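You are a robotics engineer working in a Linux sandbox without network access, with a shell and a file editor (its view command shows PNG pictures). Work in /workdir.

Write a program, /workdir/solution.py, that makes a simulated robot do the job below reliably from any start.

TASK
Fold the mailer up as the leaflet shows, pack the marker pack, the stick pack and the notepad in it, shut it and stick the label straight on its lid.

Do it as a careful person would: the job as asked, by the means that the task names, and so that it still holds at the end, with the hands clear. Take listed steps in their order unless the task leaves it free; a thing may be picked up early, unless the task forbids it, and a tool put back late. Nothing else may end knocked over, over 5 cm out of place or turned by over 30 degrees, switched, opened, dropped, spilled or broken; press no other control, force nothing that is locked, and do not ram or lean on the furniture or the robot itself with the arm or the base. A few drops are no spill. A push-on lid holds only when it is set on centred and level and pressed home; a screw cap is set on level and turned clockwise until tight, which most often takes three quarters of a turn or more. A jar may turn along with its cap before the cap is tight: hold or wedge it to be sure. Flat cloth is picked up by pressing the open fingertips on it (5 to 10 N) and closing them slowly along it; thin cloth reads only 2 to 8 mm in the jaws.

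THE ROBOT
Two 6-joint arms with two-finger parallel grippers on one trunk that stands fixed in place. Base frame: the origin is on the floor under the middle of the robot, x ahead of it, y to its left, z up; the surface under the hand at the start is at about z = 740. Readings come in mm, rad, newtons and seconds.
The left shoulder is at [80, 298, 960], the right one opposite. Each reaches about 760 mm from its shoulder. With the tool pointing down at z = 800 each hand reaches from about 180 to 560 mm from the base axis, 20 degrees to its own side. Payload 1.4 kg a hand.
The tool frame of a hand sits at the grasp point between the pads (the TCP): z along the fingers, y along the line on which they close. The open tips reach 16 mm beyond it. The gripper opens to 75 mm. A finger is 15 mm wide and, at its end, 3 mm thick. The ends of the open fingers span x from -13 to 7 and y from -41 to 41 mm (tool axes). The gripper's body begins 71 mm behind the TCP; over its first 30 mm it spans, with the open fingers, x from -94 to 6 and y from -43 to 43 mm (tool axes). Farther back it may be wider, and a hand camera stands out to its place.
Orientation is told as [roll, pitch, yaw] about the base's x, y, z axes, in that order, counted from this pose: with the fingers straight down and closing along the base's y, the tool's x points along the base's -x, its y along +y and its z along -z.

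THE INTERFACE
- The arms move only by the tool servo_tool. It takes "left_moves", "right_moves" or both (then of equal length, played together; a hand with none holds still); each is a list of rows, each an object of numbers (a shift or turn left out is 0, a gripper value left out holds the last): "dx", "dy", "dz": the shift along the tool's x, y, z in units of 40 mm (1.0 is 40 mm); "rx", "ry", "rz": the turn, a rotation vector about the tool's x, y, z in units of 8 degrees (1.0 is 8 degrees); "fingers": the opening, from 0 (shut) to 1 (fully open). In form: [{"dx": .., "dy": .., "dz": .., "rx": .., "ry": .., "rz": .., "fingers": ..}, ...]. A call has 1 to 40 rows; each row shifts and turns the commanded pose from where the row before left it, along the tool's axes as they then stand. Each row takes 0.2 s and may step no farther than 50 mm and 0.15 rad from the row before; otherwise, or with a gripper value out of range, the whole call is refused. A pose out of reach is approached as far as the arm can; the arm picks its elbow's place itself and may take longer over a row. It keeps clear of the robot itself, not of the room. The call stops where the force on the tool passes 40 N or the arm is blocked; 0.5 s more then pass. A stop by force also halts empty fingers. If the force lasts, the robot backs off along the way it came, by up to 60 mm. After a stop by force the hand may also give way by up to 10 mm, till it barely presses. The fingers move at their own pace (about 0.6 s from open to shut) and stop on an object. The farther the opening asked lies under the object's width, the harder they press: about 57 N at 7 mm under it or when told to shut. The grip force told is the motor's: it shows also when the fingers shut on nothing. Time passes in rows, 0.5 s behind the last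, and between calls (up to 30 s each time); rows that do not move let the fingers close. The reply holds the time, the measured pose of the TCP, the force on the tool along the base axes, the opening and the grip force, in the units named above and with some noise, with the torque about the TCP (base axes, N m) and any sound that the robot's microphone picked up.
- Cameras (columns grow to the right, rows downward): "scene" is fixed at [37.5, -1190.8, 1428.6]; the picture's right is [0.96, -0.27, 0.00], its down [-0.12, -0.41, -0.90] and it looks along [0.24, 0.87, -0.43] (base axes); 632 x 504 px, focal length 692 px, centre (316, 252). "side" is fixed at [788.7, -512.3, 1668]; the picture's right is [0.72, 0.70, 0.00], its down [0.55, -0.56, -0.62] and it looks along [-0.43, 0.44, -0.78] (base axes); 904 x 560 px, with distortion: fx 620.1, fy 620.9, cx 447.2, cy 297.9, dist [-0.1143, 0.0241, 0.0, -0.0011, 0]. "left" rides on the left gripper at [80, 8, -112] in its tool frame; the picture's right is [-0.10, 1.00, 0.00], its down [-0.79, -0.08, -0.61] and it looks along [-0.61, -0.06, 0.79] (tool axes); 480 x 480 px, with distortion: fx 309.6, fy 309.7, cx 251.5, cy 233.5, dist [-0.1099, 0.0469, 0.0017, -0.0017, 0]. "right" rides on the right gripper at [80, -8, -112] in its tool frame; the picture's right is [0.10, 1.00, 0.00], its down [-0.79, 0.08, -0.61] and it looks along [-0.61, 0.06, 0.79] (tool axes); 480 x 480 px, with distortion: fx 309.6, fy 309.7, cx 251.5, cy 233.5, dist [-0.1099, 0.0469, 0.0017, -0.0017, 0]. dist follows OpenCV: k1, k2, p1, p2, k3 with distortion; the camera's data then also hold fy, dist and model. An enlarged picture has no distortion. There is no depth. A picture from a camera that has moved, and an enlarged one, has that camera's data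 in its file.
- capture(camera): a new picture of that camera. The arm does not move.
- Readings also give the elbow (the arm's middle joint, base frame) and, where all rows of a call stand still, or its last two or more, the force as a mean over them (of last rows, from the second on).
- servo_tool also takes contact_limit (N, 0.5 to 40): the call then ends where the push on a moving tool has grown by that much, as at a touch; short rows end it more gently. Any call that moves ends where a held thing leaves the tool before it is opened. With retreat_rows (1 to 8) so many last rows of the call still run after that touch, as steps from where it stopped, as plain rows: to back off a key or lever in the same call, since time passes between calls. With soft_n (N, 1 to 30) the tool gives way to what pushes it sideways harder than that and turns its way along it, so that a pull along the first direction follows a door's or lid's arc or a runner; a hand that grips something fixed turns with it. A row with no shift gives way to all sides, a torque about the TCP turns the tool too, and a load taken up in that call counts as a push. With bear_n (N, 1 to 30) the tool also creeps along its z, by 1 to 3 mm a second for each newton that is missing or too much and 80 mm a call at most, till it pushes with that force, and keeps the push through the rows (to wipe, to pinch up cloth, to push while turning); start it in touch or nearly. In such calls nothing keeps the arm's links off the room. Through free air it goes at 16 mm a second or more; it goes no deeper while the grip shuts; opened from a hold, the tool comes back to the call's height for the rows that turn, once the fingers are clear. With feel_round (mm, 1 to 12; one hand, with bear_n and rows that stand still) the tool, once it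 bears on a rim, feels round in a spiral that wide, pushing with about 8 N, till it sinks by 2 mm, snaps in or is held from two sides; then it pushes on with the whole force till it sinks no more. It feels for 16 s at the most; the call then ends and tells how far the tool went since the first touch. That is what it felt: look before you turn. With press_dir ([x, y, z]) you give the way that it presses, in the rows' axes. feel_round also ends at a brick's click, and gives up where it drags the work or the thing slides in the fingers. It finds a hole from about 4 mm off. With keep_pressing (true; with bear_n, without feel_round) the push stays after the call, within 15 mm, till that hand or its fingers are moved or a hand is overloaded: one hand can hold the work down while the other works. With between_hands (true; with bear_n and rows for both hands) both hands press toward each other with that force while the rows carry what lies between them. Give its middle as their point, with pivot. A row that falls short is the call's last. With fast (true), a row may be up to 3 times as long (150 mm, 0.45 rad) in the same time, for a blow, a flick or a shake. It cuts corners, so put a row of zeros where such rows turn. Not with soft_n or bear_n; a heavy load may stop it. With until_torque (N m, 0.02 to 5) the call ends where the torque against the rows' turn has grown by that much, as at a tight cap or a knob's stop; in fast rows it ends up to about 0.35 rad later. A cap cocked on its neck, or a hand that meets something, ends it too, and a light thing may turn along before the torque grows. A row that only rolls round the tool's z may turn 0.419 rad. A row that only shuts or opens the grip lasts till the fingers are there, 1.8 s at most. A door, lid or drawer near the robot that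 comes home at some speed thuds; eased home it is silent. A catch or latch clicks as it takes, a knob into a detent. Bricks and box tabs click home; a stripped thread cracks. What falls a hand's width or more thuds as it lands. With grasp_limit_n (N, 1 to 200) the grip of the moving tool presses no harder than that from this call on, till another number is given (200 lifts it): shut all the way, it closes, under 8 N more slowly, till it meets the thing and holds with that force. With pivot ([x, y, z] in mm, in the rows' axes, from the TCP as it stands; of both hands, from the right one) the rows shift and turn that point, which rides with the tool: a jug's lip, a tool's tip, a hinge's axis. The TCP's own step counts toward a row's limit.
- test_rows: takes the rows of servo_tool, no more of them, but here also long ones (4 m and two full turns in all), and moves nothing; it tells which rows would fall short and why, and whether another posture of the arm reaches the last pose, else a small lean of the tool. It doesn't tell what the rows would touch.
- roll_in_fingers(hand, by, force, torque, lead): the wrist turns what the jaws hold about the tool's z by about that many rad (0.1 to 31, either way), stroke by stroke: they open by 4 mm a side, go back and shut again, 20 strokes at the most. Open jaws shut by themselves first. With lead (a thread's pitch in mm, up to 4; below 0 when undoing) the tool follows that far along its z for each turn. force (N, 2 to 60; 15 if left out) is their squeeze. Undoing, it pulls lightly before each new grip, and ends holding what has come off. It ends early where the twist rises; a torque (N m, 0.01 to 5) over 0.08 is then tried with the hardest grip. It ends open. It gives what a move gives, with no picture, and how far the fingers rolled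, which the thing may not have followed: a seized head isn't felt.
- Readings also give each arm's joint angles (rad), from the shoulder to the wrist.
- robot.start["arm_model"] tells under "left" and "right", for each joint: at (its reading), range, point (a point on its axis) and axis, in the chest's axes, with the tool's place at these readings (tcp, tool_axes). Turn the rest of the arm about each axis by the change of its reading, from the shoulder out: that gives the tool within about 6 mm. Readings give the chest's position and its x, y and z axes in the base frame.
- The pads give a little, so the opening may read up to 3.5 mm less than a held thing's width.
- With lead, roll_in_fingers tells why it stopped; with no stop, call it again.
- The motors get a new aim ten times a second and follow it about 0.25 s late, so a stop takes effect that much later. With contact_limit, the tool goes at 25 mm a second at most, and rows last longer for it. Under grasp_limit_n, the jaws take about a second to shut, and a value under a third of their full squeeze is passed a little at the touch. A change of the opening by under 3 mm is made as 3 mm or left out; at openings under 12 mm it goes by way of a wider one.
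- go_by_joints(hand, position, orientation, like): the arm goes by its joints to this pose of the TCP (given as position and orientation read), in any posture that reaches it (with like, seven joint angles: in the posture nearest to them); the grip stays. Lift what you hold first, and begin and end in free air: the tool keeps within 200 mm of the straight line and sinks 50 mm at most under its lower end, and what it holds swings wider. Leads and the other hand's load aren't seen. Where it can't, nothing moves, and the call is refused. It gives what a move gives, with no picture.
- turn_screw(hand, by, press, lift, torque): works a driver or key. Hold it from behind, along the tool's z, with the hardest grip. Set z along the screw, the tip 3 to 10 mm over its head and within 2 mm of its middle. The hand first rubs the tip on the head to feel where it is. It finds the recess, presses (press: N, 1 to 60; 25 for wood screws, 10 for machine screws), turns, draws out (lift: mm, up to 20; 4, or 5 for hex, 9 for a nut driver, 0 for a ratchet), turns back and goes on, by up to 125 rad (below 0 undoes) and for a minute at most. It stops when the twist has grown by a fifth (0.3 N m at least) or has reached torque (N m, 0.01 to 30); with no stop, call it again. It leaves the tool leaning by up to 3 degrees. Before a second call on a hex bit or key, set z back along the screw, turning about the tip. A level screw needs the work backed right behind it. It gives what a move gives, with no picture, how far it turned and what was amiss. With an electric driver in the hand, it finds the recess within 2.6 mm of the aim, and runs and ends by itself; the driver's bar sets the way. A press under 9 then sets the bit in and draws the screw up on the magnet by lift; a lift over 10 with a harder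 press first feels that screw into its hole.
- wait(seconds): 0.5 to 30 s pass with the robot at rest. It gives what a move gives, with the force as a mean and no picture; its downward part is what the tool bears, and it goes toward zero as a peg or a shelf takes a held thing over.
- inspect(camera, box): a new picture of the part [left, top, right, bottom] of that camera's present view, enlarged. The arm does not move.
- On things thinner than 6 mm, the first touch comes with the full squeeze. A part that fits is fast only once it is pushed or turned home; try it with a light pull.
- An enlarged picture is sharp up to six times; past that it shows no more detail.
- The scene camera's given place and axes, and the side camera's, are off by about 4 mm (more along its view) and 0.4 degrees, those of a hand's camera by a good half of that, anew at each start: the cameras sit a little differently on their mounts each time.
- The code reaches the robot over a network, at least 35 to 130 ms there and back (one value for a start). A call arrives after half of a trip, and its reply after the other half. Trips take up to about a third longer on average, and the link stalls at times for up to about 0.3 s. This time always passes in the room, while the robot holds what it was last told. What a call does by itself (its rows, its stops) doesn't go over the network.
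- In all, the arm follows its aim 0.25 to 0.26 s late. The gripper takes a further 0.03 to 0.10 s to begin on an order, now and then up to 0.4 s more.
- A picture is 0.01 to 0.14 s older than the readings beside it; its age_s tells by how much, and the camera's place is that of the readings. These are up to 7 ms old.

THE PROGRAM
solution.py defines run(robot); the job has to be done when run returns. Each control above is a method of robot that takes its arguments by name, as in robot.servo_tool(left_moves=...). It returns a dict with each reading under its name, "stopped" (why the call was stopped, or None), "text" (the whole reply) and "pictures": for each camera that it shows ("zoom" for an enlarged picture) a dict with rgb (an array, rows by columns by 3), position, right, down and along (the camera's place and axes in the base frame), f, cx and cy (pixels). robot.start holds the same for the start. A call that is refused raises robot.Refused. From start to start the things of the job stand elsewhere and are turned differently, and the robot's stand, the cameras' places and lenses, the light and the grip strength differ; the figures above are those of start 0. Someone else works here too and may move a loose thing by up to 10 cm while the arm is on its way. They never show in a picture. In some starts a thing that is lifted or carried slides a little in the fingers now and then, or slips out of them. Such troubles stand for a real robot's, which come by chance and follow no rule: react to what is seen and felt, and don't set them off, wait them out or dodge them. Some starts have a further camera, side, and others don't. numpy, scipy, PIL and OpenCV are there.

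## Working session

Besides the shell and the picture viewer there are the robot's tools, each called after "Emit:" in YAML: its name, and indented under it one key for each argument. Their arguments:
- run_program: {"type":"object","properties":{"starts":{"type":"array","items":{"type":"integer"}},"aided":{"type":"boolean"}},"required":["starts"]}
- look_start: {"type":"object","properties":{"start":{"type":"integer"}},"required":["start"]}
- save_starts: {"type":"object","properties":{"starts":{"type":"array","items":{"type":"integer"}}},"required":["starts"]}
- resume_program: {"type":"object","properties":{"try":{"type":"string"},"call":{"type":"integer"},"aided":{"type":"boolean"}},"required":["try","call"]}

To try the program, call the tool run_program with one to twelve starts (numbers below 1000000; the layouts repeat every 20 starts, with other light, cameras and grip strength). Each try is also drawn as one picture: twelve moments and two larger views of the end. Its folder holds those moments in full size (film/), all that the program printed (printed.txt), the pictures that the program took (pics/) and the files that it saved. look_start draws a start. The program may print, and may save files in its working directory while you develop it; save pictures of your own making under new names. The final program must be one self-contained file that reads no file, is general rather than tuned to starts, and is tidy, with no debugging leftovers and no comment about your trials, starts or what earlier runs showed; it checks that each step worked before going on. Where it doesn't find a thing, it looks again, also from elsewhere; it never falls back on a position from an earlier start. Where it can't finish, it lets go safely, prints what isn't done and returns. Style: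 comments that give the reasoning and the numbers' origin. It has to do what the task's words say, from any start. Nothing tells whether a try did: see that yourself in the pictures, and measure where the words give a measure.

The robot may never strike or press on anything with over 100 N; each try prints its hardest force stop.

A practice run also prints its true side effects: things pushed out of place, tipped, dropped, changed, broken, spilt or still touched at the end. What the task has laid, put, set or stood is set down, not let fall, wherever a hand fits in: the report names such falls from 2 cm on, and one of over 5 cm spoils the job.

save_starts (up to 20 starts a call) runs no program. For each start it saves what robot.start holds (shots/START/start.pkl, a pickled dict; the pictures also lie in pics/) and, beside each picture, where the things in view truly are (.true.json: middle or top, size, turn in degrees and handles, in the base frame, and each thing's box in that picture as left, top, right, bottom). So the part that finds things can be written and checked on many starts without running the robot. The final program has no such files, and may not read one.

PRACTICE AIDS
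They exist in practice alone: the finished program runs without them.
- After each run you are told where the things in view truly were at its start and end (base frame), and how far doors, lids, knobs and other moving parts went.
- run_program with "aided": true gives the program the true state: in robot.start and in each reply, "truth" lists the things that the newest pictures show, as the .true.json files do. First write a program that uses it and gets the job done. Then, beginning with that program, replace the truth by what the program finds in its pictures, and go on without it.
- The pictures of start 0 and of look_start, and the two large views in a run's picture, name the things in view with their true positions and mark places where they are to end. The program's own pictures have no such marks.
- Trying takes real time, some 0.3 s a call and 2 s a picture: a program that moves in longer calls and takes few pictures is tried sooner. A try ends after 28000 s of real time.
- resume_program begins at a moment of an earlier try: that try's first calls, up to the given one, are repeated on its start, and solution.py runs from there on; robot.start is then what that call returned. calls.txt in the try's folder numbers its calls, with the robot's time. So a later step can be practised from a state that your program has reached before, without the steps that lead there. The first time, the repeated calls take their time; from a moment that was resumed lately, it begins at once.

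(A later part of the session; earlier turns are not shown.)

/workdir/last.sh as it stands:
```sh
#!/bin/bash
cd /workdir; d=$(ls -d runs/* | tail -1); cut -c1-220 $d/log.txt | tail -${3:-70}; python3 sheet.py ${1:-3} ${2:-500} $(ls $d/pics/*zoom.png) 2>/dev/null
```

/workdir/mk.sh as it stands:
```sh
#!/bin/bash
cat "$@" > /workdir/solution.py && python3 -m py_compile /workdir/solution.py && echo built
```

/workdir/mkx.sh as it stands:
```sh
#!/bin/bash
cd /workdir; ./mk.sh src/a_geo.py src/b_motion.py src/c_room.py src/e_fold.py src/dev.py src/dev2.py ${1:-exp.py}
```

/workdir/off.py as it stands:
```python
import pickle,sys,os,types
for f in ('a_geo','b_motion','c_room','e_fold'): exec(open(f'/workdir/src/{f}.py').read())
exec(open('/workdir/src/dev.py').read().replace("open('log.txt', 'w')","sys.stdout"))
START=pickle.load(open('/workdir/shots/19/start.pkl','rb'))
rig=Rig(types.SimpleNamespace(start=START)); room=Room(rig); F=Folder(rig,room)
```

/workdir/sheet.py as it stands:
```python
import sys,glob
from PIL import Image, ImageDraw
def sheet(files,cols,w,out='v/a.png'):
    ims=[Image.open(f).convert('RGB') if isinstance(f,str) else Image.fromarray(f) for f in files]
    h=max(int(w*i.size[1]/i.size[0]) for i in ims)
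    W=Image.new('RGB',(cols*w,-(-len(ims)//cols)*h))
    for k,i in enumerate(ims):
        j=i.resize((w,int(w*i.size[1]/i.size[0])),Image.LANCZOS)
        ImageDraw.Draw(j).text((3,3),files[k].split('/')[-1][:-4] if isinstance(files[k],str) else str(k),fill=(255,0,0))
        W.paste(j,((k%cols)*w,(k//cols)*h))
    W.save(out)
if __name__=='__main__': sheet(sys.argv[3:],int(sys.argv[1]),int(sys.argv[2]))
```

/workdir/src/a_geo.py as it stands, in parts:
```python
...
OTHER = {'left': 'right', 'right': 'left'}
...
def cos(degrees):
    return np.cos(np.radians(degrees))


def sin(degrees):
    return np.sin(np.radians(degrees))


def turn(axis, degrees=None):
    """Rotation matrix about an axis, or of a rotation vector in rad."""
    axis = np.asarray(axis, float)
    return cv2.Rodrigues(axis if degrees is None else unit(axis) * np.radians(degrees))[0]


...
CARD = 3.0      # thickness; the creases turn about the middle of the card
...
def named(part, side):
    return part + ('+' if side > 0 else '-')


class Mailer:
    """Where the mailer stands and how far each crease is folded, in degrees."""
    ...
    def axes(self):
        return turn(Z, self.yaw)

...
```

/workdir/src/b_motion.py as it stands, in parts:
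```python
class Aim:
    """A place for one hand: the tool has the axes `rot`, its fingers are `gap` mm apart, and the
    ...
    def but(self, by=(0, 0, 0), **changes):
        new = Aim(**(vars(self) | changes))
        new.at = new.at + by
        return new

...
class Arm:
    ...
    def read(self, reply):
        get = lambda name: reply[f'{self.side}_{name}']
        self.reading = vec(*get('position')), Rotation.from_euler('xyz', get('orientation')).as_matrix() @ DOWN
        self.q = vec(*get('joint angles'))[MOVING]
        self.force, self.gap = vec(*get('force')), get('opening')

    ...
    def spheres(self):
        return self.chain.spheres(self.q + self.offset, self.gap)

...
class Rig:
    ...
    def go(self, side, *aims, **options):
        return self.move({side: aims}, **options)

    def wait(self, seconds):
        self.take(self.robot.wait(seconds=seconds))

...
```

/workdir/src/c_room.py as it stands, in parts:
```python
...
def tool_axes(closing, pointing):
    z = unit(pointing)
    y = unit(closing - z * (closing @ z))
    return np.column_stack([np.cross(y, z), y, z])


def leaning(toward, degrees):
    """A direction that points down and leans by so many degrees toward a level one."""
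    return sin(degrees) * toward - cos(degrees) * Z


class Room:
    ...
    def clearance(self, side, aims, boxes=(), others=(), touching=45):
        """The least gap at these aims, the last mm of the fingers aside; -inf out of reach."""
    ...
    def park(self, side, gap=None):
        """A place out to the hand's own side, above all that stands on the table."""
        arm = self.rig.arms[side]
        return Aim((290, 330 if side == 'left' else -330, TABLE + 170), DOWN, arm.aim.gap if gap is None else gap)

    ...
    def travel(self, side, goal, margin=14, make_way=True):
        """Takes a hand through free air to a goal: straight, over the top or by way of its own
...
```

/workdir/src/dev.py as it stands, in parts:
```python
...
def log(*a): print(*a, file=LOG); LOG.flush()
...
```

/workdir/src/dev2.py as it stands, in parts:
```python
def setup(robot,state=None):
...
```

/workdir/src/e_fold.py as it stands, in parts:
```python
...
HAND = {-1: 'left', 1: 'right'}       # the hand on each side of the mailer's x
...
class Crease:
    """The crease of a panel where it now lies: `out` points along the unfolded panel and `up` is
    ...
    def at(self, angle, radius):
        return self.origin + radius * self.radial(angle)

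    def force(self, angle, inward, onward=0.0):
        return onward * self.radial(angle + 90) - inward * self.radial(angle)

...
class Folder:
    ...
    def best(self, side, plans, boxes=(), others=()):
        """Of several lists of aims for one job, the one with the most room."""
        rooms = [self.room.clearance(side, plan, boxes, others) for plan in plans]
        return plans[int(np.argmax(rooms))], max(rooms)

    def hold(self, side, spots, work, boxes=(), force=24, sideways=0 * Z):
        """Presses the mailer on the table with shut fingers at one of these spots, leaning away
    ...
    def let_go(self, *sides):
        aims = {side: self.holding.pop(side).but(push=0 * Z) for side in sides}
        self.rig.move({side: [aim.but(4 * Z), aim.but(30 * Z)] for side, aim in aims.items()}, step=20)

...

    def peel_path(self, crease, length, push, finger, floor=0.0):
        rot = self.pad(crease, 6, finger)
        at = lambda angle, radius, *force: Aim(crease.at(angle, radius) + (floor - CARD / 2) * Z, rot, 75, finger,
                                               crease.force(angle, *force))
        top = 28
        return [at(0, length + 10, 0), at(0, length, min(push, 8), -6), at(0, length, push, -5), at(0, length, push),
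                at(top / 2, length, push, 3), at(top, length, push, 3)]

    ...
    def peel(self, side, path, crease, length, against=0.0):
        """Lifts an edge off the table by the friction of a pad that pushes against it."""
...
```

Emit:
resume_program:
  try: "029_start19"
  call: 59
  aided: true

```text
start 19: the program ran to its end; ended at 249 s after 60 calls; force stops 0; side effects: none; picture: runs/030_start19/film.png
truly, at the start (base frame, mm): mailer middle [441.0, 41.0, 741.0], turned -94.0 degrees; marker pack middle [404.0, 420.0, 750.0], turned 45.0 degrees; mailer inside top [445.0, 41.0, 743.0], turned -94.0 degrees; stick pack middle [544.0, 448.0, 750.0], turned 0.0 degrees; notepad middle [583.0, 337.0, 749.0], turned 23.0 degrees; label middle [503.0, -336.0, 815.0], turned -74.0 degrees; mailer right front ear middle [337.0, -81.0, 741.0], turned to -0.0 degrees (shut 90.0, open 0.0); mailer front wall middle [345.0, 48.0, 741.0], turned to 0.0 degrees (shut 90.0, open 0.0); mailer right outer wall middle [432.0, -95.0, 741.0], turned to 0.0 degrees (shut 90.0, open 0.0); mailer right wall top middle [429.0, -131.0, 741.0], turned to 0.0 degrees (shut 90.0, open 0.0); mailer right inner wall middle [427.0, -166.0, 741.0], turned to 0.0 degrees (shut 90.0, open 0.0); mailer left front ear middle [355.0, 176.0, 741.0], turned to -0.0 degrees (shut 90.0, open 0.0); mailer right back ear middle [527.0, -94.0, 741.0], turned to 0.0 degrees (shut 90.0, open 0.0); mailer back wall middle [538.0, 34.0, 741.0], turned to -0.0 degrees (shut 90.0, open 0.0); mailer left outer wall middle [451.0, 177.0, 741.0], turned to 0.0 degrees (shut 90.0, open 0.0); mailer left wall top middle [453.0, 212.0, 741.0], turned to 0.0 degrees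 (shut 90.0, open 0.0)
truly, at the end (base frame, mm): mailer middle [406.0, -12.0, 742.0], turned -95.0 degrees; marker pack middle [404.0, 420.0, 750.0], turned 45.0 degrees; mailer inside top [410.0, -13.0, 743.0], turned -95.0 degrees; stick pack middle [544.0, 448.0, 750.0], turned 0.0 degrees; notepad middle [583.0, 337.0, 749.0], turned 23.0 degrees; label middle [503.0, -336.0, 815.0], turned -74.0 degrees; mailer right outer wall middle [394.0, -148.0, 741.0], turned to -0.0 degrees (shut 90.0, open 0.0); mailer right wall top middle [390.0, -183.0, 742.0], turned to 0.2 degrees (shut 90.0, open 0.0); mailer right front ear middle [356.0, -107.0, 777.0], turned to 91.6 degrees (shut 90.0, open 0.0); mailer right inner wall middle [387.0, -218.0, 742.0], turned to -0.0 degrees (shut 90.0, open 0.0); mailer right back ear middle [492.0, -119.0, 770.0], turned to 92.3 degrees (shut 90.0, open 0.0); mailer front wall middle [337.0, -6.0, 773.0], turned to 80.0 degrees (shut 90.0, open 0.0); mailer back wall middle [503.0, -21.0, 742.0], turned to -0.0 degrees (shut 90.0, open 0.0); mailer right lid wing middle [587.0, -146.0, 742.0], turned to 0.2 degrees (shut 90.0, open 0.0); label feeder middle [542.0, -325.0, 777.0], turned -74.0 degrees; mailer left front ear middle [375.0, 92.0, 777.0], turned to 89.3 degrees (shut 90.0, open 0.0)
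truly, parts that move: mailer right front ear turns from 90 (shut) to 0 (open) degrees: -0 at the start, -1.8 to 159.2 on the way, 91.6 at the end; mailer front wall turns from 90 (shut) to 0 (open) degrees: 0 at the start, 0 to 135.3 on the way, 80 at the end; mailer right outer wall turns from 90 (shut) to 0 (open) degrees: 0 at the start, 0 to 0.1 on the way, -0 at the end; mailer right wall top turns from 90 (shut) to 0 (open) degrees: 0 at the start, 0 to 0.2 on the way, 0.2 at the end; mailer right inner wall turns from 90 (shut) to 0 (open) degrees: 0 at the start, 0 to 0 on the way, -0 at the end; mailer left front ear turns from 90 (shut) to 0 (open) degrees: -0 at the start, -1.8 to 158 on the way, 89.3 at the end; mailer right back ear turns from 90 (shut) to 0 (open) degrees: 0 at the start, 0 to 155.2 on the way, 92.3 at the end; mailer back wall turns from 90 (shut) to 0 (open) degrees: -0 at the start, -0 to 0.2 on the way, -0 at the end
```

```bash
cd /workdir && ./last.sh
```

```text
#61  r(45,26,33) e(5,-4,5) F(-1,-1,1) o0    > at=(396,8,-92,0) backE+=92 backE-=90
#62  r(33,25,19) e(-7,-5,19) F(-3,-5,12) o0    > backE+=112
#63  r(23,23,4) e(1,-3,1) F(-4,-2,26) o0    > at=(399,-9,-93,0) backE+=129
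#64  r(23,24,4) e(0,-3,1) F(-4,-2,26) o0    > 
room -16.04466050085405
#65  l(-40,-147,21) e(0,-4,1) F(-3,-2,0) o75    > 
#71 touch left -0.3
#72  l(-39,-128,-2) e(2,5,-2) F(-2,-14,3) o75    > at=(399,-10,-93,0) backE+=128
#73  l(-39,-126,-1) e(1,7,-1) F(-3,-21,0) o75 r(21,18,4) e(0,-8,0) F(-5,9,27) o0    > backE+=129
#74  l(-39,-120,26) e(-1,11,-4) F(1,-11,-4) o75    > at=(403,-12,-95,0) front=19
#76  l(-39,-160,13) e(-3,0,1) F(0,-1,2) o75 r(22,21,3) e(3,-3,0) F(-1,0,28) o0    > front=6
peel True
#77  l(-29,-115,38) e(-4,-20,-7) F(1,-8,-3) o75    > at=(404,-12,-95,0) front=32
#78  l(-27,-30,39) e(-3,1,4) F(-2,-5,6) o55    > at=(406,-12,-96,0) front=135
#80 snap > frontE+=-2 frontE-=-2
#81  l(-20,-81,96) e(3,3,-3) F(1,1,-2) o60    > front=80 frontE+=-1 frontE-=-1
#82  r(21,20,34) e(2,0,1) F(-2,4,-1) o0    > backE+=102
#83  l(-331,-152,168) e(-3,-1,-2) F(0,-1,-1) o60    > backE+=99
#84 snap > 
=== saved c at call 84: [406,-12,-96] front=80 frontE+=-1 backE+=99 frontE-=-1 backE-=90
#85  l(-142,-2,30) e(-2,-2,2) F(-2,-4,1) o0    > backE+=98
#86  l(-143,-5,5) e(-3,-5,5) F(-1,0,10) o0    > backE+=97
#87  l(-144,-6,3) e(-4,-6,0) F(-1,1,21) o0    > 
#88  l(-144,-6,3) e(-4,-6,-1) F(0,1,20) o0    > 
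room 23.0
#89  r(136,-75,76) e(0,-7,1) F(-2,3,0) o70    > at=(407,-13,-95,0) front=75
#90  r(138,-67,34) e(1,-8,3) F(0,0,1) o70    > 
#91  r(138,-58,34) e(1,-1,3) F(3,-1,3) o2    > at=(407,-13,-96,0) front=78 frontE+=19
#92 snap > 
#93  r(99,-30,39) e(-1,1,4) F(3,-2,2) o3    > front=80 frontE+=89
#94  r(59,-60,36) e(-3,-3,5) F(1,0,4) o3    > at=(407,-13,-96,1) front=79 frontE+=159 backE+=92 outer-=1
#96 snap > front=78
#97  r(97,-31,40) e(-2,0,4) F(-1,3,6) o2    > at=(407,-13,-96,0) frontE+=92 outer-=0
#98  r(100,-33,39) e(0,-2,3) F(2,-1,0) o30    > 
#99  r(99,-39,79) e(0,1,-1) F(1,1,-2) o30    > 
#100  l(-142,0,33) e(-2,1,-3) F(0,0,-1) o0    > 
#101  r(329,-87,171) e(1,-4,1) F(-1,1,-2) o30    > wing-=1
#102  r(146,-9,29) e(6,-9,1) F(1,-2,2) o0    > 
#103  r(145,-9,4) e(5,-9,4) F(2,0,11) o0    > 
#104  r(147,-10,3) e(7,-10,0) F(1,-3,20) o0    > 
#105  r(147,-10,3) e(7,-10,-1) F(0,0,20) o0    > 
room 23.0
#106  l(-139,-70,76) e(-1,-4,1) F(-2,0,1) o70    > 
#107  l(-138,-62,33) e(0,-5,1) F(0,0,2) o70    > 
#108  l(-137,-54,32) e(1,0,1) F(1,2,1) o2    > at=(406,-12,-95,0) frontE-=19
#109 snap > 
#110  l(-97,-26,39) e(4,3,2) F(-1,-2,1) o2    > front=77 frontE-=87
#111  l(-54,-51,34) e(9,4,3) F(6,1,8) o2    > front=78 frontE-=157
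#113 snap > front=79 frontE-=158
#114  l(-96,-22,38) e(4,6,1) F(3,4,0) o2    > front=80 frontE-=90
#115  l(-96,-22,37) e(4,6,0) F(1,2,0) o30    > frontE-=89
#116  l(-100,-36,79) e(1,2,-2) F(-1,1,-3) o30    > 
#117  r(143,-2,34) e(2,0,0) F(0,1,-3) o0    > 
#118  l(-332,-142,167) e(-1,3,-3) F(0,-1,-2) o30    > 
#119 snap > 
=== saved d at call 119: [406,-12,-95] front=80 frontE+=92 backE+=92 frontE-=89 backE-=90 wing-=1
```

```bash
cd /workdir
cat >> src/e_fold.py <<'E'

    def raise_path(self, sign, angles):
        """The jaws carry a standing back ear, and with it the back wall. They turn less than the
        ear does and end 38 degrees off the plumb line, between the lid and the front wall."""
        aims = []
        for angle in angles:
            box = self.box.but({'back': angle})
            tcp = Crease(box, named('back ear', sign), 104).at(92, 43)
            rot = tool_axes(-box.axes[:, 0], leaning(box.axes[:, 1], 38 * angle / 90))
            aims.append(Aim(tcp + 16 * rot[:, 2], rot, -10, push=Crease(box, 'back', 0).force(angle + 48, 0, 3 * (angle > angles[0]))))
        return aims
E
cat > exp.py <<'E'
def run(robot):
    rig,room,F,look,save=setup(robot,'030_start19/state_d'); T=rig.robot.box; L,R='left','right'
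    box=look(); p=F.raise_path(1,range(0,91,10)); states=[box.but({'back':a}) for a in(30,60,90)]
    log('clear',[round(room.clearance(R,[a],[box.but({'back':10*i})])) for i,a in enumerate(p)])
    F.hold(L,[(-50,-10),(-140,-10)],p,states,force=20); log('room',F.held_room)
    room.travel(R,p[0].but(50*Z,gap=50)); rig.go(R,p[0].but(gap=50),step=20); rig.go(R,p[0],grasp_limit_n=14)
    rig.go(R,*p[1:4],step=15); rig.go(R,*p[4:7],step=15); rig.go(R,*p[7:],step=15); look(True)
    rig.go(R,p[-1].but(push=-16*Z),grasp_limit_n=57,step=15); F.holding[R]=p[-1].but(push=-16*Z)
    F.let_go(L); look(True); save('e')
    box=look(); c=Crease(box,'outer-',0)
    plan,g=F.best(L,[F.peel_path(c,136,6,f) for f in (1,-1)],[box],[rig.arms[R].spheres()]); f=plan[0].finger; log(f,g)
    ok=F.peel(L,plan,c,136); box=look(True); log('peel',ok); save('f')
E
./mkx.sh
```

```text
built
```

Emit:
resume_program:
  try: "030_start19"
  call: 119
  aided: true

```text
start 19: the program ran to its end; ended at 291 s after 27 calls; force stops 0; side effects: wj mailer right back ear is still touched; picture: runs/031_start19/film.png
truly, at the start (base frame, mm): mailer middle [441.0, 41.0, 741.0], turned -94.0 degrees; marker pack middle [404.0, 420.0, 750.0], turned 45.0 degrees; mailer inside top [445.0, 41.0, 743.0], turned -94.0 degrees; stick pack middle [544.0, 448.0, 750.0], turned 0.0 degrees; notepad middle [583.0, 337.0, 749.0], turned 23.0 degrees; label middle [503.0, -336.0, 815.0], turned -74.0 degrees; mailer right front ear middle [337.0, -81.0, 741.0], turned to -0.0 degrees (shut 90.0, open 0.0); mailer front wall middle [345.0, 48.0, 741.0], turned to 0.0 degrees (shut 90.0, open 0.0); mailer right outer wall middle [432.0, -95.0, 741.0], turned to 0.0 degrees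 (shut 90.0, open 0.0); mailer right wall top middle [429.0, -131.0, 741.0], turned to 0.0 degrees (shut 90.0, open 0.0); mailer right inner wall middle [427.0, -166.0, 741.0], turned to 0.0 degrees (shut 90.0, open 0.0); mailer left front ear middle [355.0, 176.0, 741.0], turned to -0.0 degrees (shut 90.0, open 0.0); mailer right back ear middle [527.0, -94.0, 741.0], turned to 0.0 degrees (shut 90.0, open 0.0); mailer back wall middle [538.0, 34.0, 741.0], turned to -0.0 degrees (shut 90.0, open 0.0); mailer left outer wall middle [451.0, 177.0, 741.0], turned to 0.0 degrees (shut 90.0, open 0.0); mailer left wall top middle [453.0, 212.0, 741.0], turned to 0.0 degrees (shut 90.0, open 0.0)
truly, at the end (base frame, mm): mailer middle [367.0, -21.0, 742.0], turned -95.0 degrees; marker pack middle [404.0, 420.0, 750.0], turned 45.0 degrees; mailer inside top [371.0, -21.0, 743.0], turned -95.0 degrees; stick pack middle [544.0, 448.0, 750.0], turned 0.0 degrees; notepad middle [583.0, 337.0, 749.0], turned 23.0 degrees; label middle [503.0, -336.0, 815.0], turned -74.0 degrees; mailer right back ear middle [429.0, -124.0, 783.0], turned to 95.1 degrees (shut 90.0, open 0.0); mailer left inner wall middle [385.0, 185.0, 743.0], turned to 0.5 degrees (shut 90.0, open 0.0); mailer left wall top middle [382.0, 150.0, 742.0], turned to 0.3 degrees (shut 90.0, open 0.0); mailer right outer wall middle [355.0, -157.0, 742.0], turned to 0.0 degrees (shut 90.0, open 0.0); mailer left outer wall middle [379.0, 114.0, 742.0], turned to 0.6 degrees (shut 90.0, open 0.0); mailer back wall middle [456.0, -29.0, 761.0], turned to 37.0 degrees (shut 90.0, open 0.0); mailer right lid wing middle [522.0, -152.0, 819.0], turned to 0.2 degrees (shut 90.0, open 0.0); mailer right front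 ear middle [317.0, -116.0, 777.0], turned to 91.6 degrees (shut 90.0, open 0.0); mailer right wall top middle [351.0, -192.0, 742.0], turned to 0.2 degrees (shut 90.0, open 0.0); mailer left front ear middle [334.0, 82.0, 777.0], turned to 89.3 degrees (shut 90.0, open 0.0)
truly, parts that move: mailer right front ear turns from 90 (shut) to 0 (open) degrees: -0 at the start, -1.8 to 159.2 on the way, 91.6 at the end; mailer front wall turns from 90 (shut) to 0 (open) degrees: 0 at the start, 0 to 135.3 on the way, 80 at the end; mailer right outer wall turns from 90 (shut) to 0 (open) degrees: 0 at the start, -0.1 to 0.1 on the way, 0 at the end; mailer right wall top turns from 90 (shut) to 0 (open) degrees: 0 at the start, 0 to 0.2 on the way, 0.2 at the end; mailer right inner wall turns from 90 (shut) to 0 (open) degrees: 0 at the start, 0 to 0 on the way, -0 at the end; mailer left front ear turns from 90 (shut) to 0 (open) degrees: -0 at the start, -1.8 to 158 on the way, 89.3 at the end; mailer right back ear turns from 90 (shut) to 0 (open) degrees: 0 at the start, 0 to 129 on the way, 95.1 at the end; mailer back wall turns from 90 (shut) to 0 (open) degrees: -0 at the start, -0 to 38 on the way, 37 at the end
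```

```bash
cd /workdir && ./last.sh
```

```text
clear [8, 5, 5, 5, 5, 7, 7, 8, 8, -1]
#120  l(-141,-19,26) e(-1,-9,-2) F(-1,-3,1) o0    > at=(406,-12,-95,0) front=80 frontE+=92 backE+=92 frontE-=89 backE-=90 wing-=1
#121  l(-140,-16,4) e(0,-6,4) F(-5,-7,23) o0    > 
#122  l(-141,-22,0) e(-1,-12,-3) F(-4,-2,26) o0    > 
#123  l(-142,-21,2) e(-2,-11,-4) F(-2,-1,25) o0    > 
room 20.14679879505049
#124  r(101,102,83) e(2,-2,4) F(1,1,1) o50    > 
#125  r(103,98,34) e(4,-6,5) F(1,-1,1) o50    > 
#126  r(98,100,29) e(2,-6,1) F(1,-2,-1) o3    > at=(406,-13,-96,1) backE+=91 outer-=1
#127  r(95,89,43) e(6,-6,0) F(-2,8,-1) o3    > at=(397,-15,-99,3) back=13 backE+=90 outer-=3
#128  r(93,82,43) e(11,-5,-1) F(-1,7,-1) o4    > at=(385,-16,-103,2) back=26 backE+=92 outer-=2
#129  r(94,74,37) e(11,6,8) F(3,3,10) o5    > at=(382,-16,-104,0) back=38 backE+=94 outer-=0
#130 snap > 
#131  r(97,72,34) e(14,4,5) F(5,-1,25) o3    > backE+=93
#132  l(-150,22,36) e(2,2,-2) F(0,0,-2) o0    > at=(370,-20,-97,0) back=37 backE+=94
#133 snap > 
=== saved e at call 133: [370,-20,-97] front=80 back=37 frontE+=92 backE+=94 frontE-=89 backE-=90 wing-=1
1 33.81713703344313
#134  l(-249,8,20) e(0,3,0) F(0,-4,1) o75    > at=(369,-20,-96,0) backE+=95
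#140 touch left -0.1
#141  l(-244,5,0) e(-5,-1,0) F(-9,3,9) o75    > at=(368,-20,-96,0)
#142  l(-241,5,0) e(0,-1,0) F(-6,-2,6) o75 r(96,72,34) e(11,3,5) F(2,2,20) o2    > at=(368,-21,-96,0)
#143  l(-216,9,61) e(8,-2,-3) F(-3,1,-1) o75    > at=(367,-21,-95,0) outer-=14 top-=13 inner-=12
#145  l(-261,8,14) e(2,-4,2) F(0,0,0) o75 r(97,71,34) e(10,2,5) F(2,3,19) o2    > outer-=1 top-=0 inner-=0
#146 snap > 
peel True
=== saved f at call 146: [367,-21,-95] front=80 back=37 frontE+=92 backE+=95 frontE-=89 backE-=90 wing-=1
```

View /workdir/v/a.png

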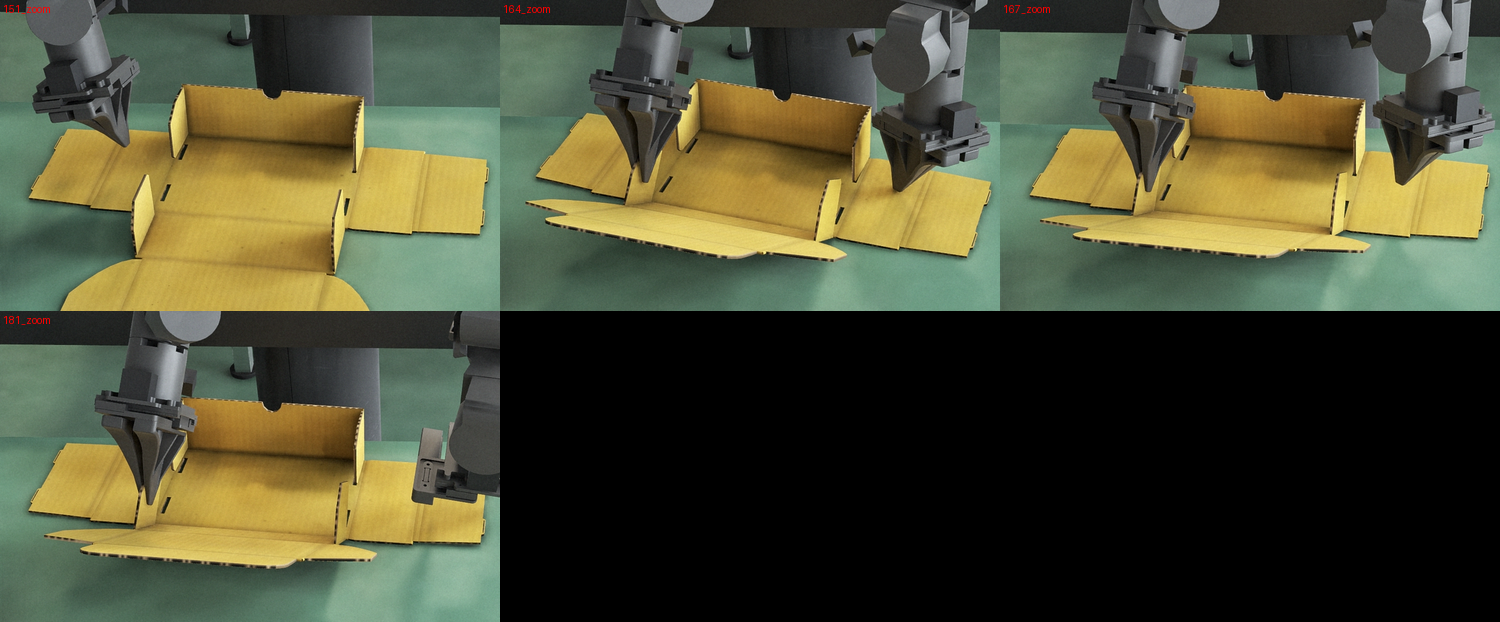

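```bash
cd /workdir && python3 - <<'E'
s=open('src/e_fold.py').read()
i=s.index("    def raise_path(")
s=s[:i]+'''    def raise_path(self, sign, start, end, tilt):
        """The jaws hold a standing back ear and turn it, and with it the back wall, about the
        wall's crease. They begin at this tilt, pointing toward the lid if it is positive."""
        aims = []
        for angle in np.linspace(start, end, int((end - start) / 10) + 2):
            box = self.box.but({'back': angle})
            tcp = Crease(box, named('back ear', sign), 108).at(92, 42)
            rot = tool_axes(-box.axes[:, 0], leaning(box.axes[:, 1], tilt + angle - start))
            aims.append(Aim(tcp + 16 * rot[:, 2], rot, -10, push=-3 * Z * (angle > start)))
        return aims

    def roll_path(self, sign, start, y=-8):
        """The inner finger's back raises a side flap, tips it over the ears and presses the inner
        wall down, while the outer finger comes to lie on the outer wall; then the jaws shut."""
        box = self.box
        outward, ahead = sign * box.axes[:, 0], box.axes[:, 1]
        crease = Crease(box, named('outer', sign), y)

        def aim(x, z, lean, gap, push=0.0):
            rot = tool_axes(-box.axes[:, 0], turn(ahead, sign * lean) @ leaning(ahead, 27))
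            return Aim(box.at(sign * x, y, z), rot, gap, sign, -push * outward)

        rising = [aim(103.4 + 136 * cos(a) - 3, 136 * sin(a) - 18, 30, 20, 1.5) for a in np.linspace(start, 75, 5)]
        over = [aim(103, 117, 26, 30, 2), aim(80, 110, 22, 45, 3), aim(62, 95, 18, 56, 3), aim(53, 72, 14, 60, 2)]
        down = [aim(55, 50, 8, 56), aim(62, 32, 2, 46), aim(78, 26, 0, 27), aim(95, 26, 0, 10)]
        return [rising[0].but(20 * outward, push=0 * Z)] + rising, over, down
'''
s=s.replace("def peel_path(self, crease, length, push, finger, floor=0.0):","def peel_path(self, crease, length, push, finger, top=28):")
s=s.replace("(floor - CARD / 2) * Z","-CARD / 2 * Z").replace("+ -CARD","- CARD")
s=s.replace('''        top = 28
''','')
s=s.replace("at(top / 2, length, push, 3), at(top, length, push, 3)]","*[at(angle, length, push, push / 4) for angle in range(14, top + 1, 14)]]")
open('src/e_fold.py','w').write(s)
E
cat > t1.py <<'E'
from off import *
fo={'front':80,'back ear+':90,'back ear-':90,'front ear+':90,'front ear-':90,'outer+':25,'outer-':25}
for cx,cy,yaw in ((380,0,-90),(406,-12,-95)):
  box=room.box=Mailer(cx,cy,yaw,fo)
  for s,e,t in ((0,60,-10),(0,55,-5),(33,91,-10),(33,91,-15),(40,91,-5)):
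    p=F.raise_path(1,s,e,t); A=np.linspace(s,e,len(p)); print(s,e,t,[round(max(-99,room.clearance('right',[a],[box.but({'back':x})]))) for a,x in zip(p,A)])
  H=rig.arms['right'].room([p[-1]])[0]; box=room.box=box.but({'back':90,'outer-':0})
  print([[round(max(-99,room.clearance('left',[a],[box],[H]))) for a in q] for q in F.roll_path(-1,25)])
E
python3 t1.py
```

```text
0 60 -10 [-99, 4, 4, 5, 6, 6, 6, 6]
0 55 -5 [6, 4, 5, 6, 6, 6, 3]
33 91 -10 [11, 10, 10, 10, 10, 10, 0]
33 91 -15 [-99, 10, 10, 11, 11, 11, 3]
40 91 -5 [12, 10, 10, 10, 10, 10, 1]
[[59, 59, 81, 65, 51, 46], [34, 27, 20, 16], [20, 12, 6, 5]]
0 60 -10 [-99, 4, 4, 5, 6, 6, 6, 6]
0 55 -5 [-99, 4, 5, 6, 6, 6, 3]
33 91 -10 [-99, 10, 10, 10, 10, 10, 0]
33 91 -15 [-99, 10, 10, 11, 11, 11, 3]
40 91 -5 [12, 10, 10, 10, 10, 10, 1]
[[59, 59, 80, 64, 51, 46], [34, 27, 21, 17], [20, 12, 6, 5]]
```

```bash
cd /workdir && cat > exp.py <<'E'
def run(robot):
    rig,room,F,look,save=setup(robot,'030_start19/state_d'); T=rig.robot.box; L,R='left','right'
    for sg in (1,-1):
        side=HAND[sg]; name=named('outer',sg); box=look(); c=Crease(box,name,0)
        p=F.peel_path(c,136,5,-sg,56)
        F.hold(OTHER[side],[(-40*sg,0)],p,force=20); log('room',F.held_room)
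        ok=F.peel(side,p,c,136); log('peel',ok); F.let_go(OTHER[side]); look(True); room.travel(side,room.park(side))
    room.travel(R,room.park(R)); look(True); save('e')
    for k in range(5):
        box=look(); a=box.folds['back']; end=min(91,a+45); p=F.raise_path(1,a,end,0 if end<91 else max(0,42-(end-a)))
        if k==0: room.travel(R,p[0].but(50*Z,gap=36))
        rig.go(R,p[0].but(gap=36),step=20); rig.go(R,p[0],grasp_limit_n=20)
        rig.go(R,*p[1:],step=15)
        if end==91: break
        rig.wait(5); rig.go(R,p[-1].but(gap=36,push=0*Z))
    F.holding[R]=p[-1].but(push=-18*Z); rig.go(R,F.holding[R],step=15); box=look(True); save('f')
E
./mkx.sh
```

```text
built
```

Emit:
resume_program:
  try: "030_start19"
  call: 119
  aided: true

```text
start 19: the program ran to its end; ended at 391 s after 71 calls; force stops 0; side effects: wj mailer right front ear is still touched; picture: runs/032_start19/film.png
truly, at the start (base frame, mm): mailer middle [441.0, 41.0, 741.0], turned -94.0 degrees; marker pack middle [404.0, 420.0, 750.0], turned 45.0 degrees; mailer inside top [445.0, 41.0, 743.0], turned -94.0 degrees; stick pack middle [544.0, 448.0, 750.0], turned 0.0 degrees; notepad middle [583.0, 337.0, 749.0], turned 23.0 degrees; label middle [503.0, -336.0, 815.0], turned -74.0 degrees; mailer right front ear middle [337.0, -81.0, 741.0], turned to -0.0 degrees (shut 90.0, open 0.0); mailer front wall middle [345.0, 48.0, 741.0], turned to 0.0 degrees (shut 90.0, open 0.0); mailer right outer wall middle [432.0, -95.0, 741.0], turned to 0.0 degrees (shut 90.0, open 0.0); mailer right wall top middle [429.0, -131.0, 741.0], turned to 0.0 degrees (shut 90.0, open 0.0); mailer right inner wall middle [427.0, -166.0, 741.0], turned to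 0.0 degrees (shut 90.0, open 0.0); mailer left front ear middle [355.0, 176.0, 741.0], turned to -0.0 degrees (shut 90.0, open 0.0); mailer right back ear middle [527.0, -94.0, 741.0], turned to 0.0 degrees (shut 90.0, open 0.0); mailer back wall middle [538.0, 34.0, 741.0], turned to -0.0 degrees (shut 90.0, open 0.0); mailer left outer wall middle [451.0, 177.0, 741.0], turned to 0.0 degrees (shut 90.0, open 0.0); mailer left wall top middle [453.0, 212.0, 741.0], turned to 0.0 degrees (shut 90.0, open 0.0)
truly, at the end (base frame, mm): mailer middle [297.0, -65.0, 755.0], turned -84.0 degrees; marker pack middle [404.0, 420.0, 750.0], turned 45.0 degrees; mailer inside top [302.0, -64.0, 755.0], turned -84.0 degrees; stick pack middle [544.0, 448.0, 750.0], turned 0.0 degrees; notepad middle [583.0, 337.0, 749.0], turned 23.0 degrees; label middle [503.0, -336.0, 815.0], turned -74.0 degrees; mailer right outer wall middle [312.0, -200.0, 755.0], turned to 0.0 degrees (shut 90.0, open 0.0); mailer right front ear middle [274.0, -167.0, 799.0], turned to 91.5 degrees (shut 90.0, open 0.0); mailer right wall top middle [315.0, -235.0, 755.0], turned to -0.2 degrees (shut 90.0, open 0.0); mailer right back ear middle [398.0, -153.0, 773.0], turned to 92.4 degrees (shut 90.0, open 0.0); mailer right inner wall middle [319.0, -271.0, 755.0], turned to -0.1 degrees (shut 90.0, open 0.0); mailer front wall middle [235.0, -71.0, 800.0], turned to 78.8 degrees (shut 90.0, open 0.0); mailer back wall middle [392.0, -55.0, 745.0], turned to 16.9 degrees (shut 90.0, open 0.0); mailer right lid wing middle [499.0, -160.0, 753.0], turned to 0.0 degrees (shut 90.0, open 0.0); mailer lid middle [486.0, -45.0, 753.0], turned to 0.1 degrees (shut 90.0, open 0.0); mailer left front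 ear middle [254.0, 32.0, 799.0], turned to 89.2 degrees (shut 90.0, open 0.0)
truly, parts that move: mailer right front ear turns from 90 (shut) to 0 (open) degrees: -0 at the start, -0 to 91.6 on the way, 91.5 at the end; mailer front wall turns from 90 (shut) to 0 (open) degrees: 0 at the start, 0 to 80 on the way, 78.8 at the end; mailer right outer wall turns from 90 (shut) to 0 (open) degrees: 0 at the start, 0 to 0.7 on the way, 0 at the end; mailer right wall top turns from 90 (shut) to 0 (open) degrees: 0 at the start, -0.5 to 0.2 on the way, -0.2 at the end; mailer right inner wall turns from 90 (shut) to 0 (open) degrees: 0 at the start, -0.2 to 0 on the way, -0.1 at the end; mailer left front ear turns from 90 (shut) to 0 (open) degrees: -0 at the start, -0 to 89.3 on the way, 89.2 at the end; mailer right back ear turns from 90 (shut) to 0 (open) degrees: 0 at the start, 0 to 94.4 on the way, 92.4 at the end; mailer back wall turns from 90 (shut) to 0 (open) degrees: -0 at the start, -0 to 40.3 on the way, 16.9 at the end
```

```bash
cd /workdir && ./last.sh
```

```text
#120  l(-42,-4,31) e(-2,-4,3) F(0,-1,2) o0    > at=(406,-12,-95,0) front=80 frontE+=92 backE+=92 frontE-=89 backE-=90 wing-=1
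#121  l(-41,-3,4) e(-1,-3,4) F(1,1,5) o0    > 
#122  l(-42,-4,1) e(-2,-4,-2) F(-1,-2,19) o0    > 
#123  l(-42,-4,1) e(-2,-4,-1) F(0,-1,18) o0    > 
room 25.0
#124  r(248,0,22) e(-1,0,2) F(1,-4,1) o75    > 
#132 touch right -0.9
#133  r(241,-8,-1) e(1,-8,0) F(4,-3,2) o75    > 
#134  r(238,-8,-1) e(-2,-8,0) F(3,0,3) o75 l(-42,-4,1) e(-2,-4,-1) F(-1,-2,20) o0    > 
#135  r(167,1,110) e(-12,1,-2) F(1,-2,-1) o75    > 
#137  r(263,-11,16) e(1,-11,5) F(1,0,1) o75 l(-42,-4,1) e(-2,-4,-1) F(-1,-1,21) o0    > 
peel True
#138  l(-40,0,27) e(0,0,-5) F(1,0,-2) o0    > 
#139 snap > 
#140  r(324,-90,171) e(-3,-3,1) F(-1,-1,-2) o75    > 
#141  l(-330,-144,167) e(0,1,-3) F(0,3,0) o0    > 
#142  r(43,-5,31) e(3,-5,3) F(-1,0,2) o7    > 
#143  r(44,-5,4) e(4,-5,4) F(0,-1,2) o0    > 
#144  r(45,-5,2) e(5,-5,-1) F(-2,2,19) o0    > 
#145  r(45,-5,2) e(5,-5,-1) F(1,-3,19) o0    > 
room 24.633064295032895
#146  l(-251,-3,21) e(-2,-3,1) F(-1,-4,1) o75    > 
#152 touch left 0.0
#153  l(-245,-1,0) e(-6,-1,0) F(-7,4,5) o75    > 
#154  l(-245,-1,0) e(-6,-1,0) F(-7,4,6) o75 r(45,-6,2) e(5,-6,-1) F(2,-2,20) o0    > 
#155  l(-164,3,108) e(16,4,-5) F(-1,-2,-2) o75    > at=(407,-12,-95,0) outer-=1
#157  l(-260,-3,15) e(1,-2,3) F(0,-2,2) o75 r(45,-7,2) e(5,-6,-1) F(1,-1,20) o0    > 
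peel True
#158  r(42,-3,30) e(2,-2,-2) F(0,1,-2) o0    > 
#159 snap > 
#160  l(-328,-141,168) e(2,6,-2) F(-1,4,1) o75    > 
#161  r(326,-95,172) e(-1,-6,2) F(0,3,0) o0    > 
#162 snap > 
=== saved e at call 162: [407,-12,-95] front=80 frontE+=92 backE+=92 frontE-=89 backE-=90 wing-=1
#163  r(102,114,78) e(3,6,1) F(3,-4,0) o36    > 
#164  r(106,101,32) e(7,-7,4) F(0,-1,2) o36    > 
#165  r(99,104,28) e(6,-4,0) F(-3,8,1) o2    > at=(404,-20,-94,0)
#166  r(96,98,39) e(8,-21,-12) F(-1,2,0) o3    > at=(361,-23,-93,0) back=21 backE+=94
#168  r(92,110,48) e(4,-7,-3) F(1,0,-1) o36    > at=(363,-23,-93,4) front=79 back=4 backE+=92
#169  r(100,112,32) e(1,7,1) F(1,-4,0) o36    > 
#170  r(98,104,33) e(2,-2,3) F(-1,1,1) o2    > at=(362,-26,-93,4)
#171  r(95,80,48) e(4,-9,-3) F(1,3,2) o3    > at=(344,-32,-92,0) back=34 backE+=94 outer+=1
#173  r(94,85,49) e(4,-7,-2) F(-1,2,-1) o36    > at=(342,-32,-92,4) back=10 lid=-2 backE+=92 outer+=0
#174  r(100,105,35) e(1,6,1) F(2,-4,1) o36    > at=(343,-32,-92,9)
#175  r(98,98,37) e(2,-2,3) F(0,0,2) o2    > at=(342,-35,-92,9)
#176  r(96,75,48) e(4,-10,-2) F(0,0,4) o3    > at=(321,-42,-90,0) back=35 backE+=94 outer+=1
#178  r(94,74,50) e(2,-6,0) F(1,-1,0) o36    > at=(323,-43,-89,12) back=12 lid=0 backE+=92 outer+=0
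#179  r(103,88,37) e(2,5,1) F(1,-3,1) o36    > at=(333,-45,-86,13) back=13
#180  r(97,82,38) e(3,-2,2) F(0,-5,0) o2    > at=(337,-47,-89,13)
#181  r(95,55,41) e(4,-19,-8) F(-1,0,2) o3    > at=(308,-55,-86,0) back=40 backE+=94
#183  r(92,65,49) e(1,-7,-1) F(1,0,-2) o36    > at=(311,-55,-86,17) back=16 backE+=92
#184  r(99,92,40) e(0,5,2) F(2,-3,1) o36    > at=(317,-56,-85,17) back=17
#185  r(96,84,41) e(1,-3,3) F(1,-1,1) o2    > at=(319,-58,-86,17)
#186  r(96,56,45) e(2,-14,-4) F(0,0,5) o3    > at=(298,-64,-84,0) back=40 backE+=94 outer+=1
#188  r(94,62,49) e(1,-7,0) F(0,1,0) o36    > at=(299,-64,-84,17) back=17 backE+=92 outer+=0
#189  r(106,25,25) e(13,-46,-24) F(1,0,2) o21    > at=(298,-65,-84,12)
#190 snap > 
=== saved f at call 190: [298,-65,-84 t12] front=79 back=17 frontE+=92 backE+=92 frontE-=89 backE-=90 wing-=1
```

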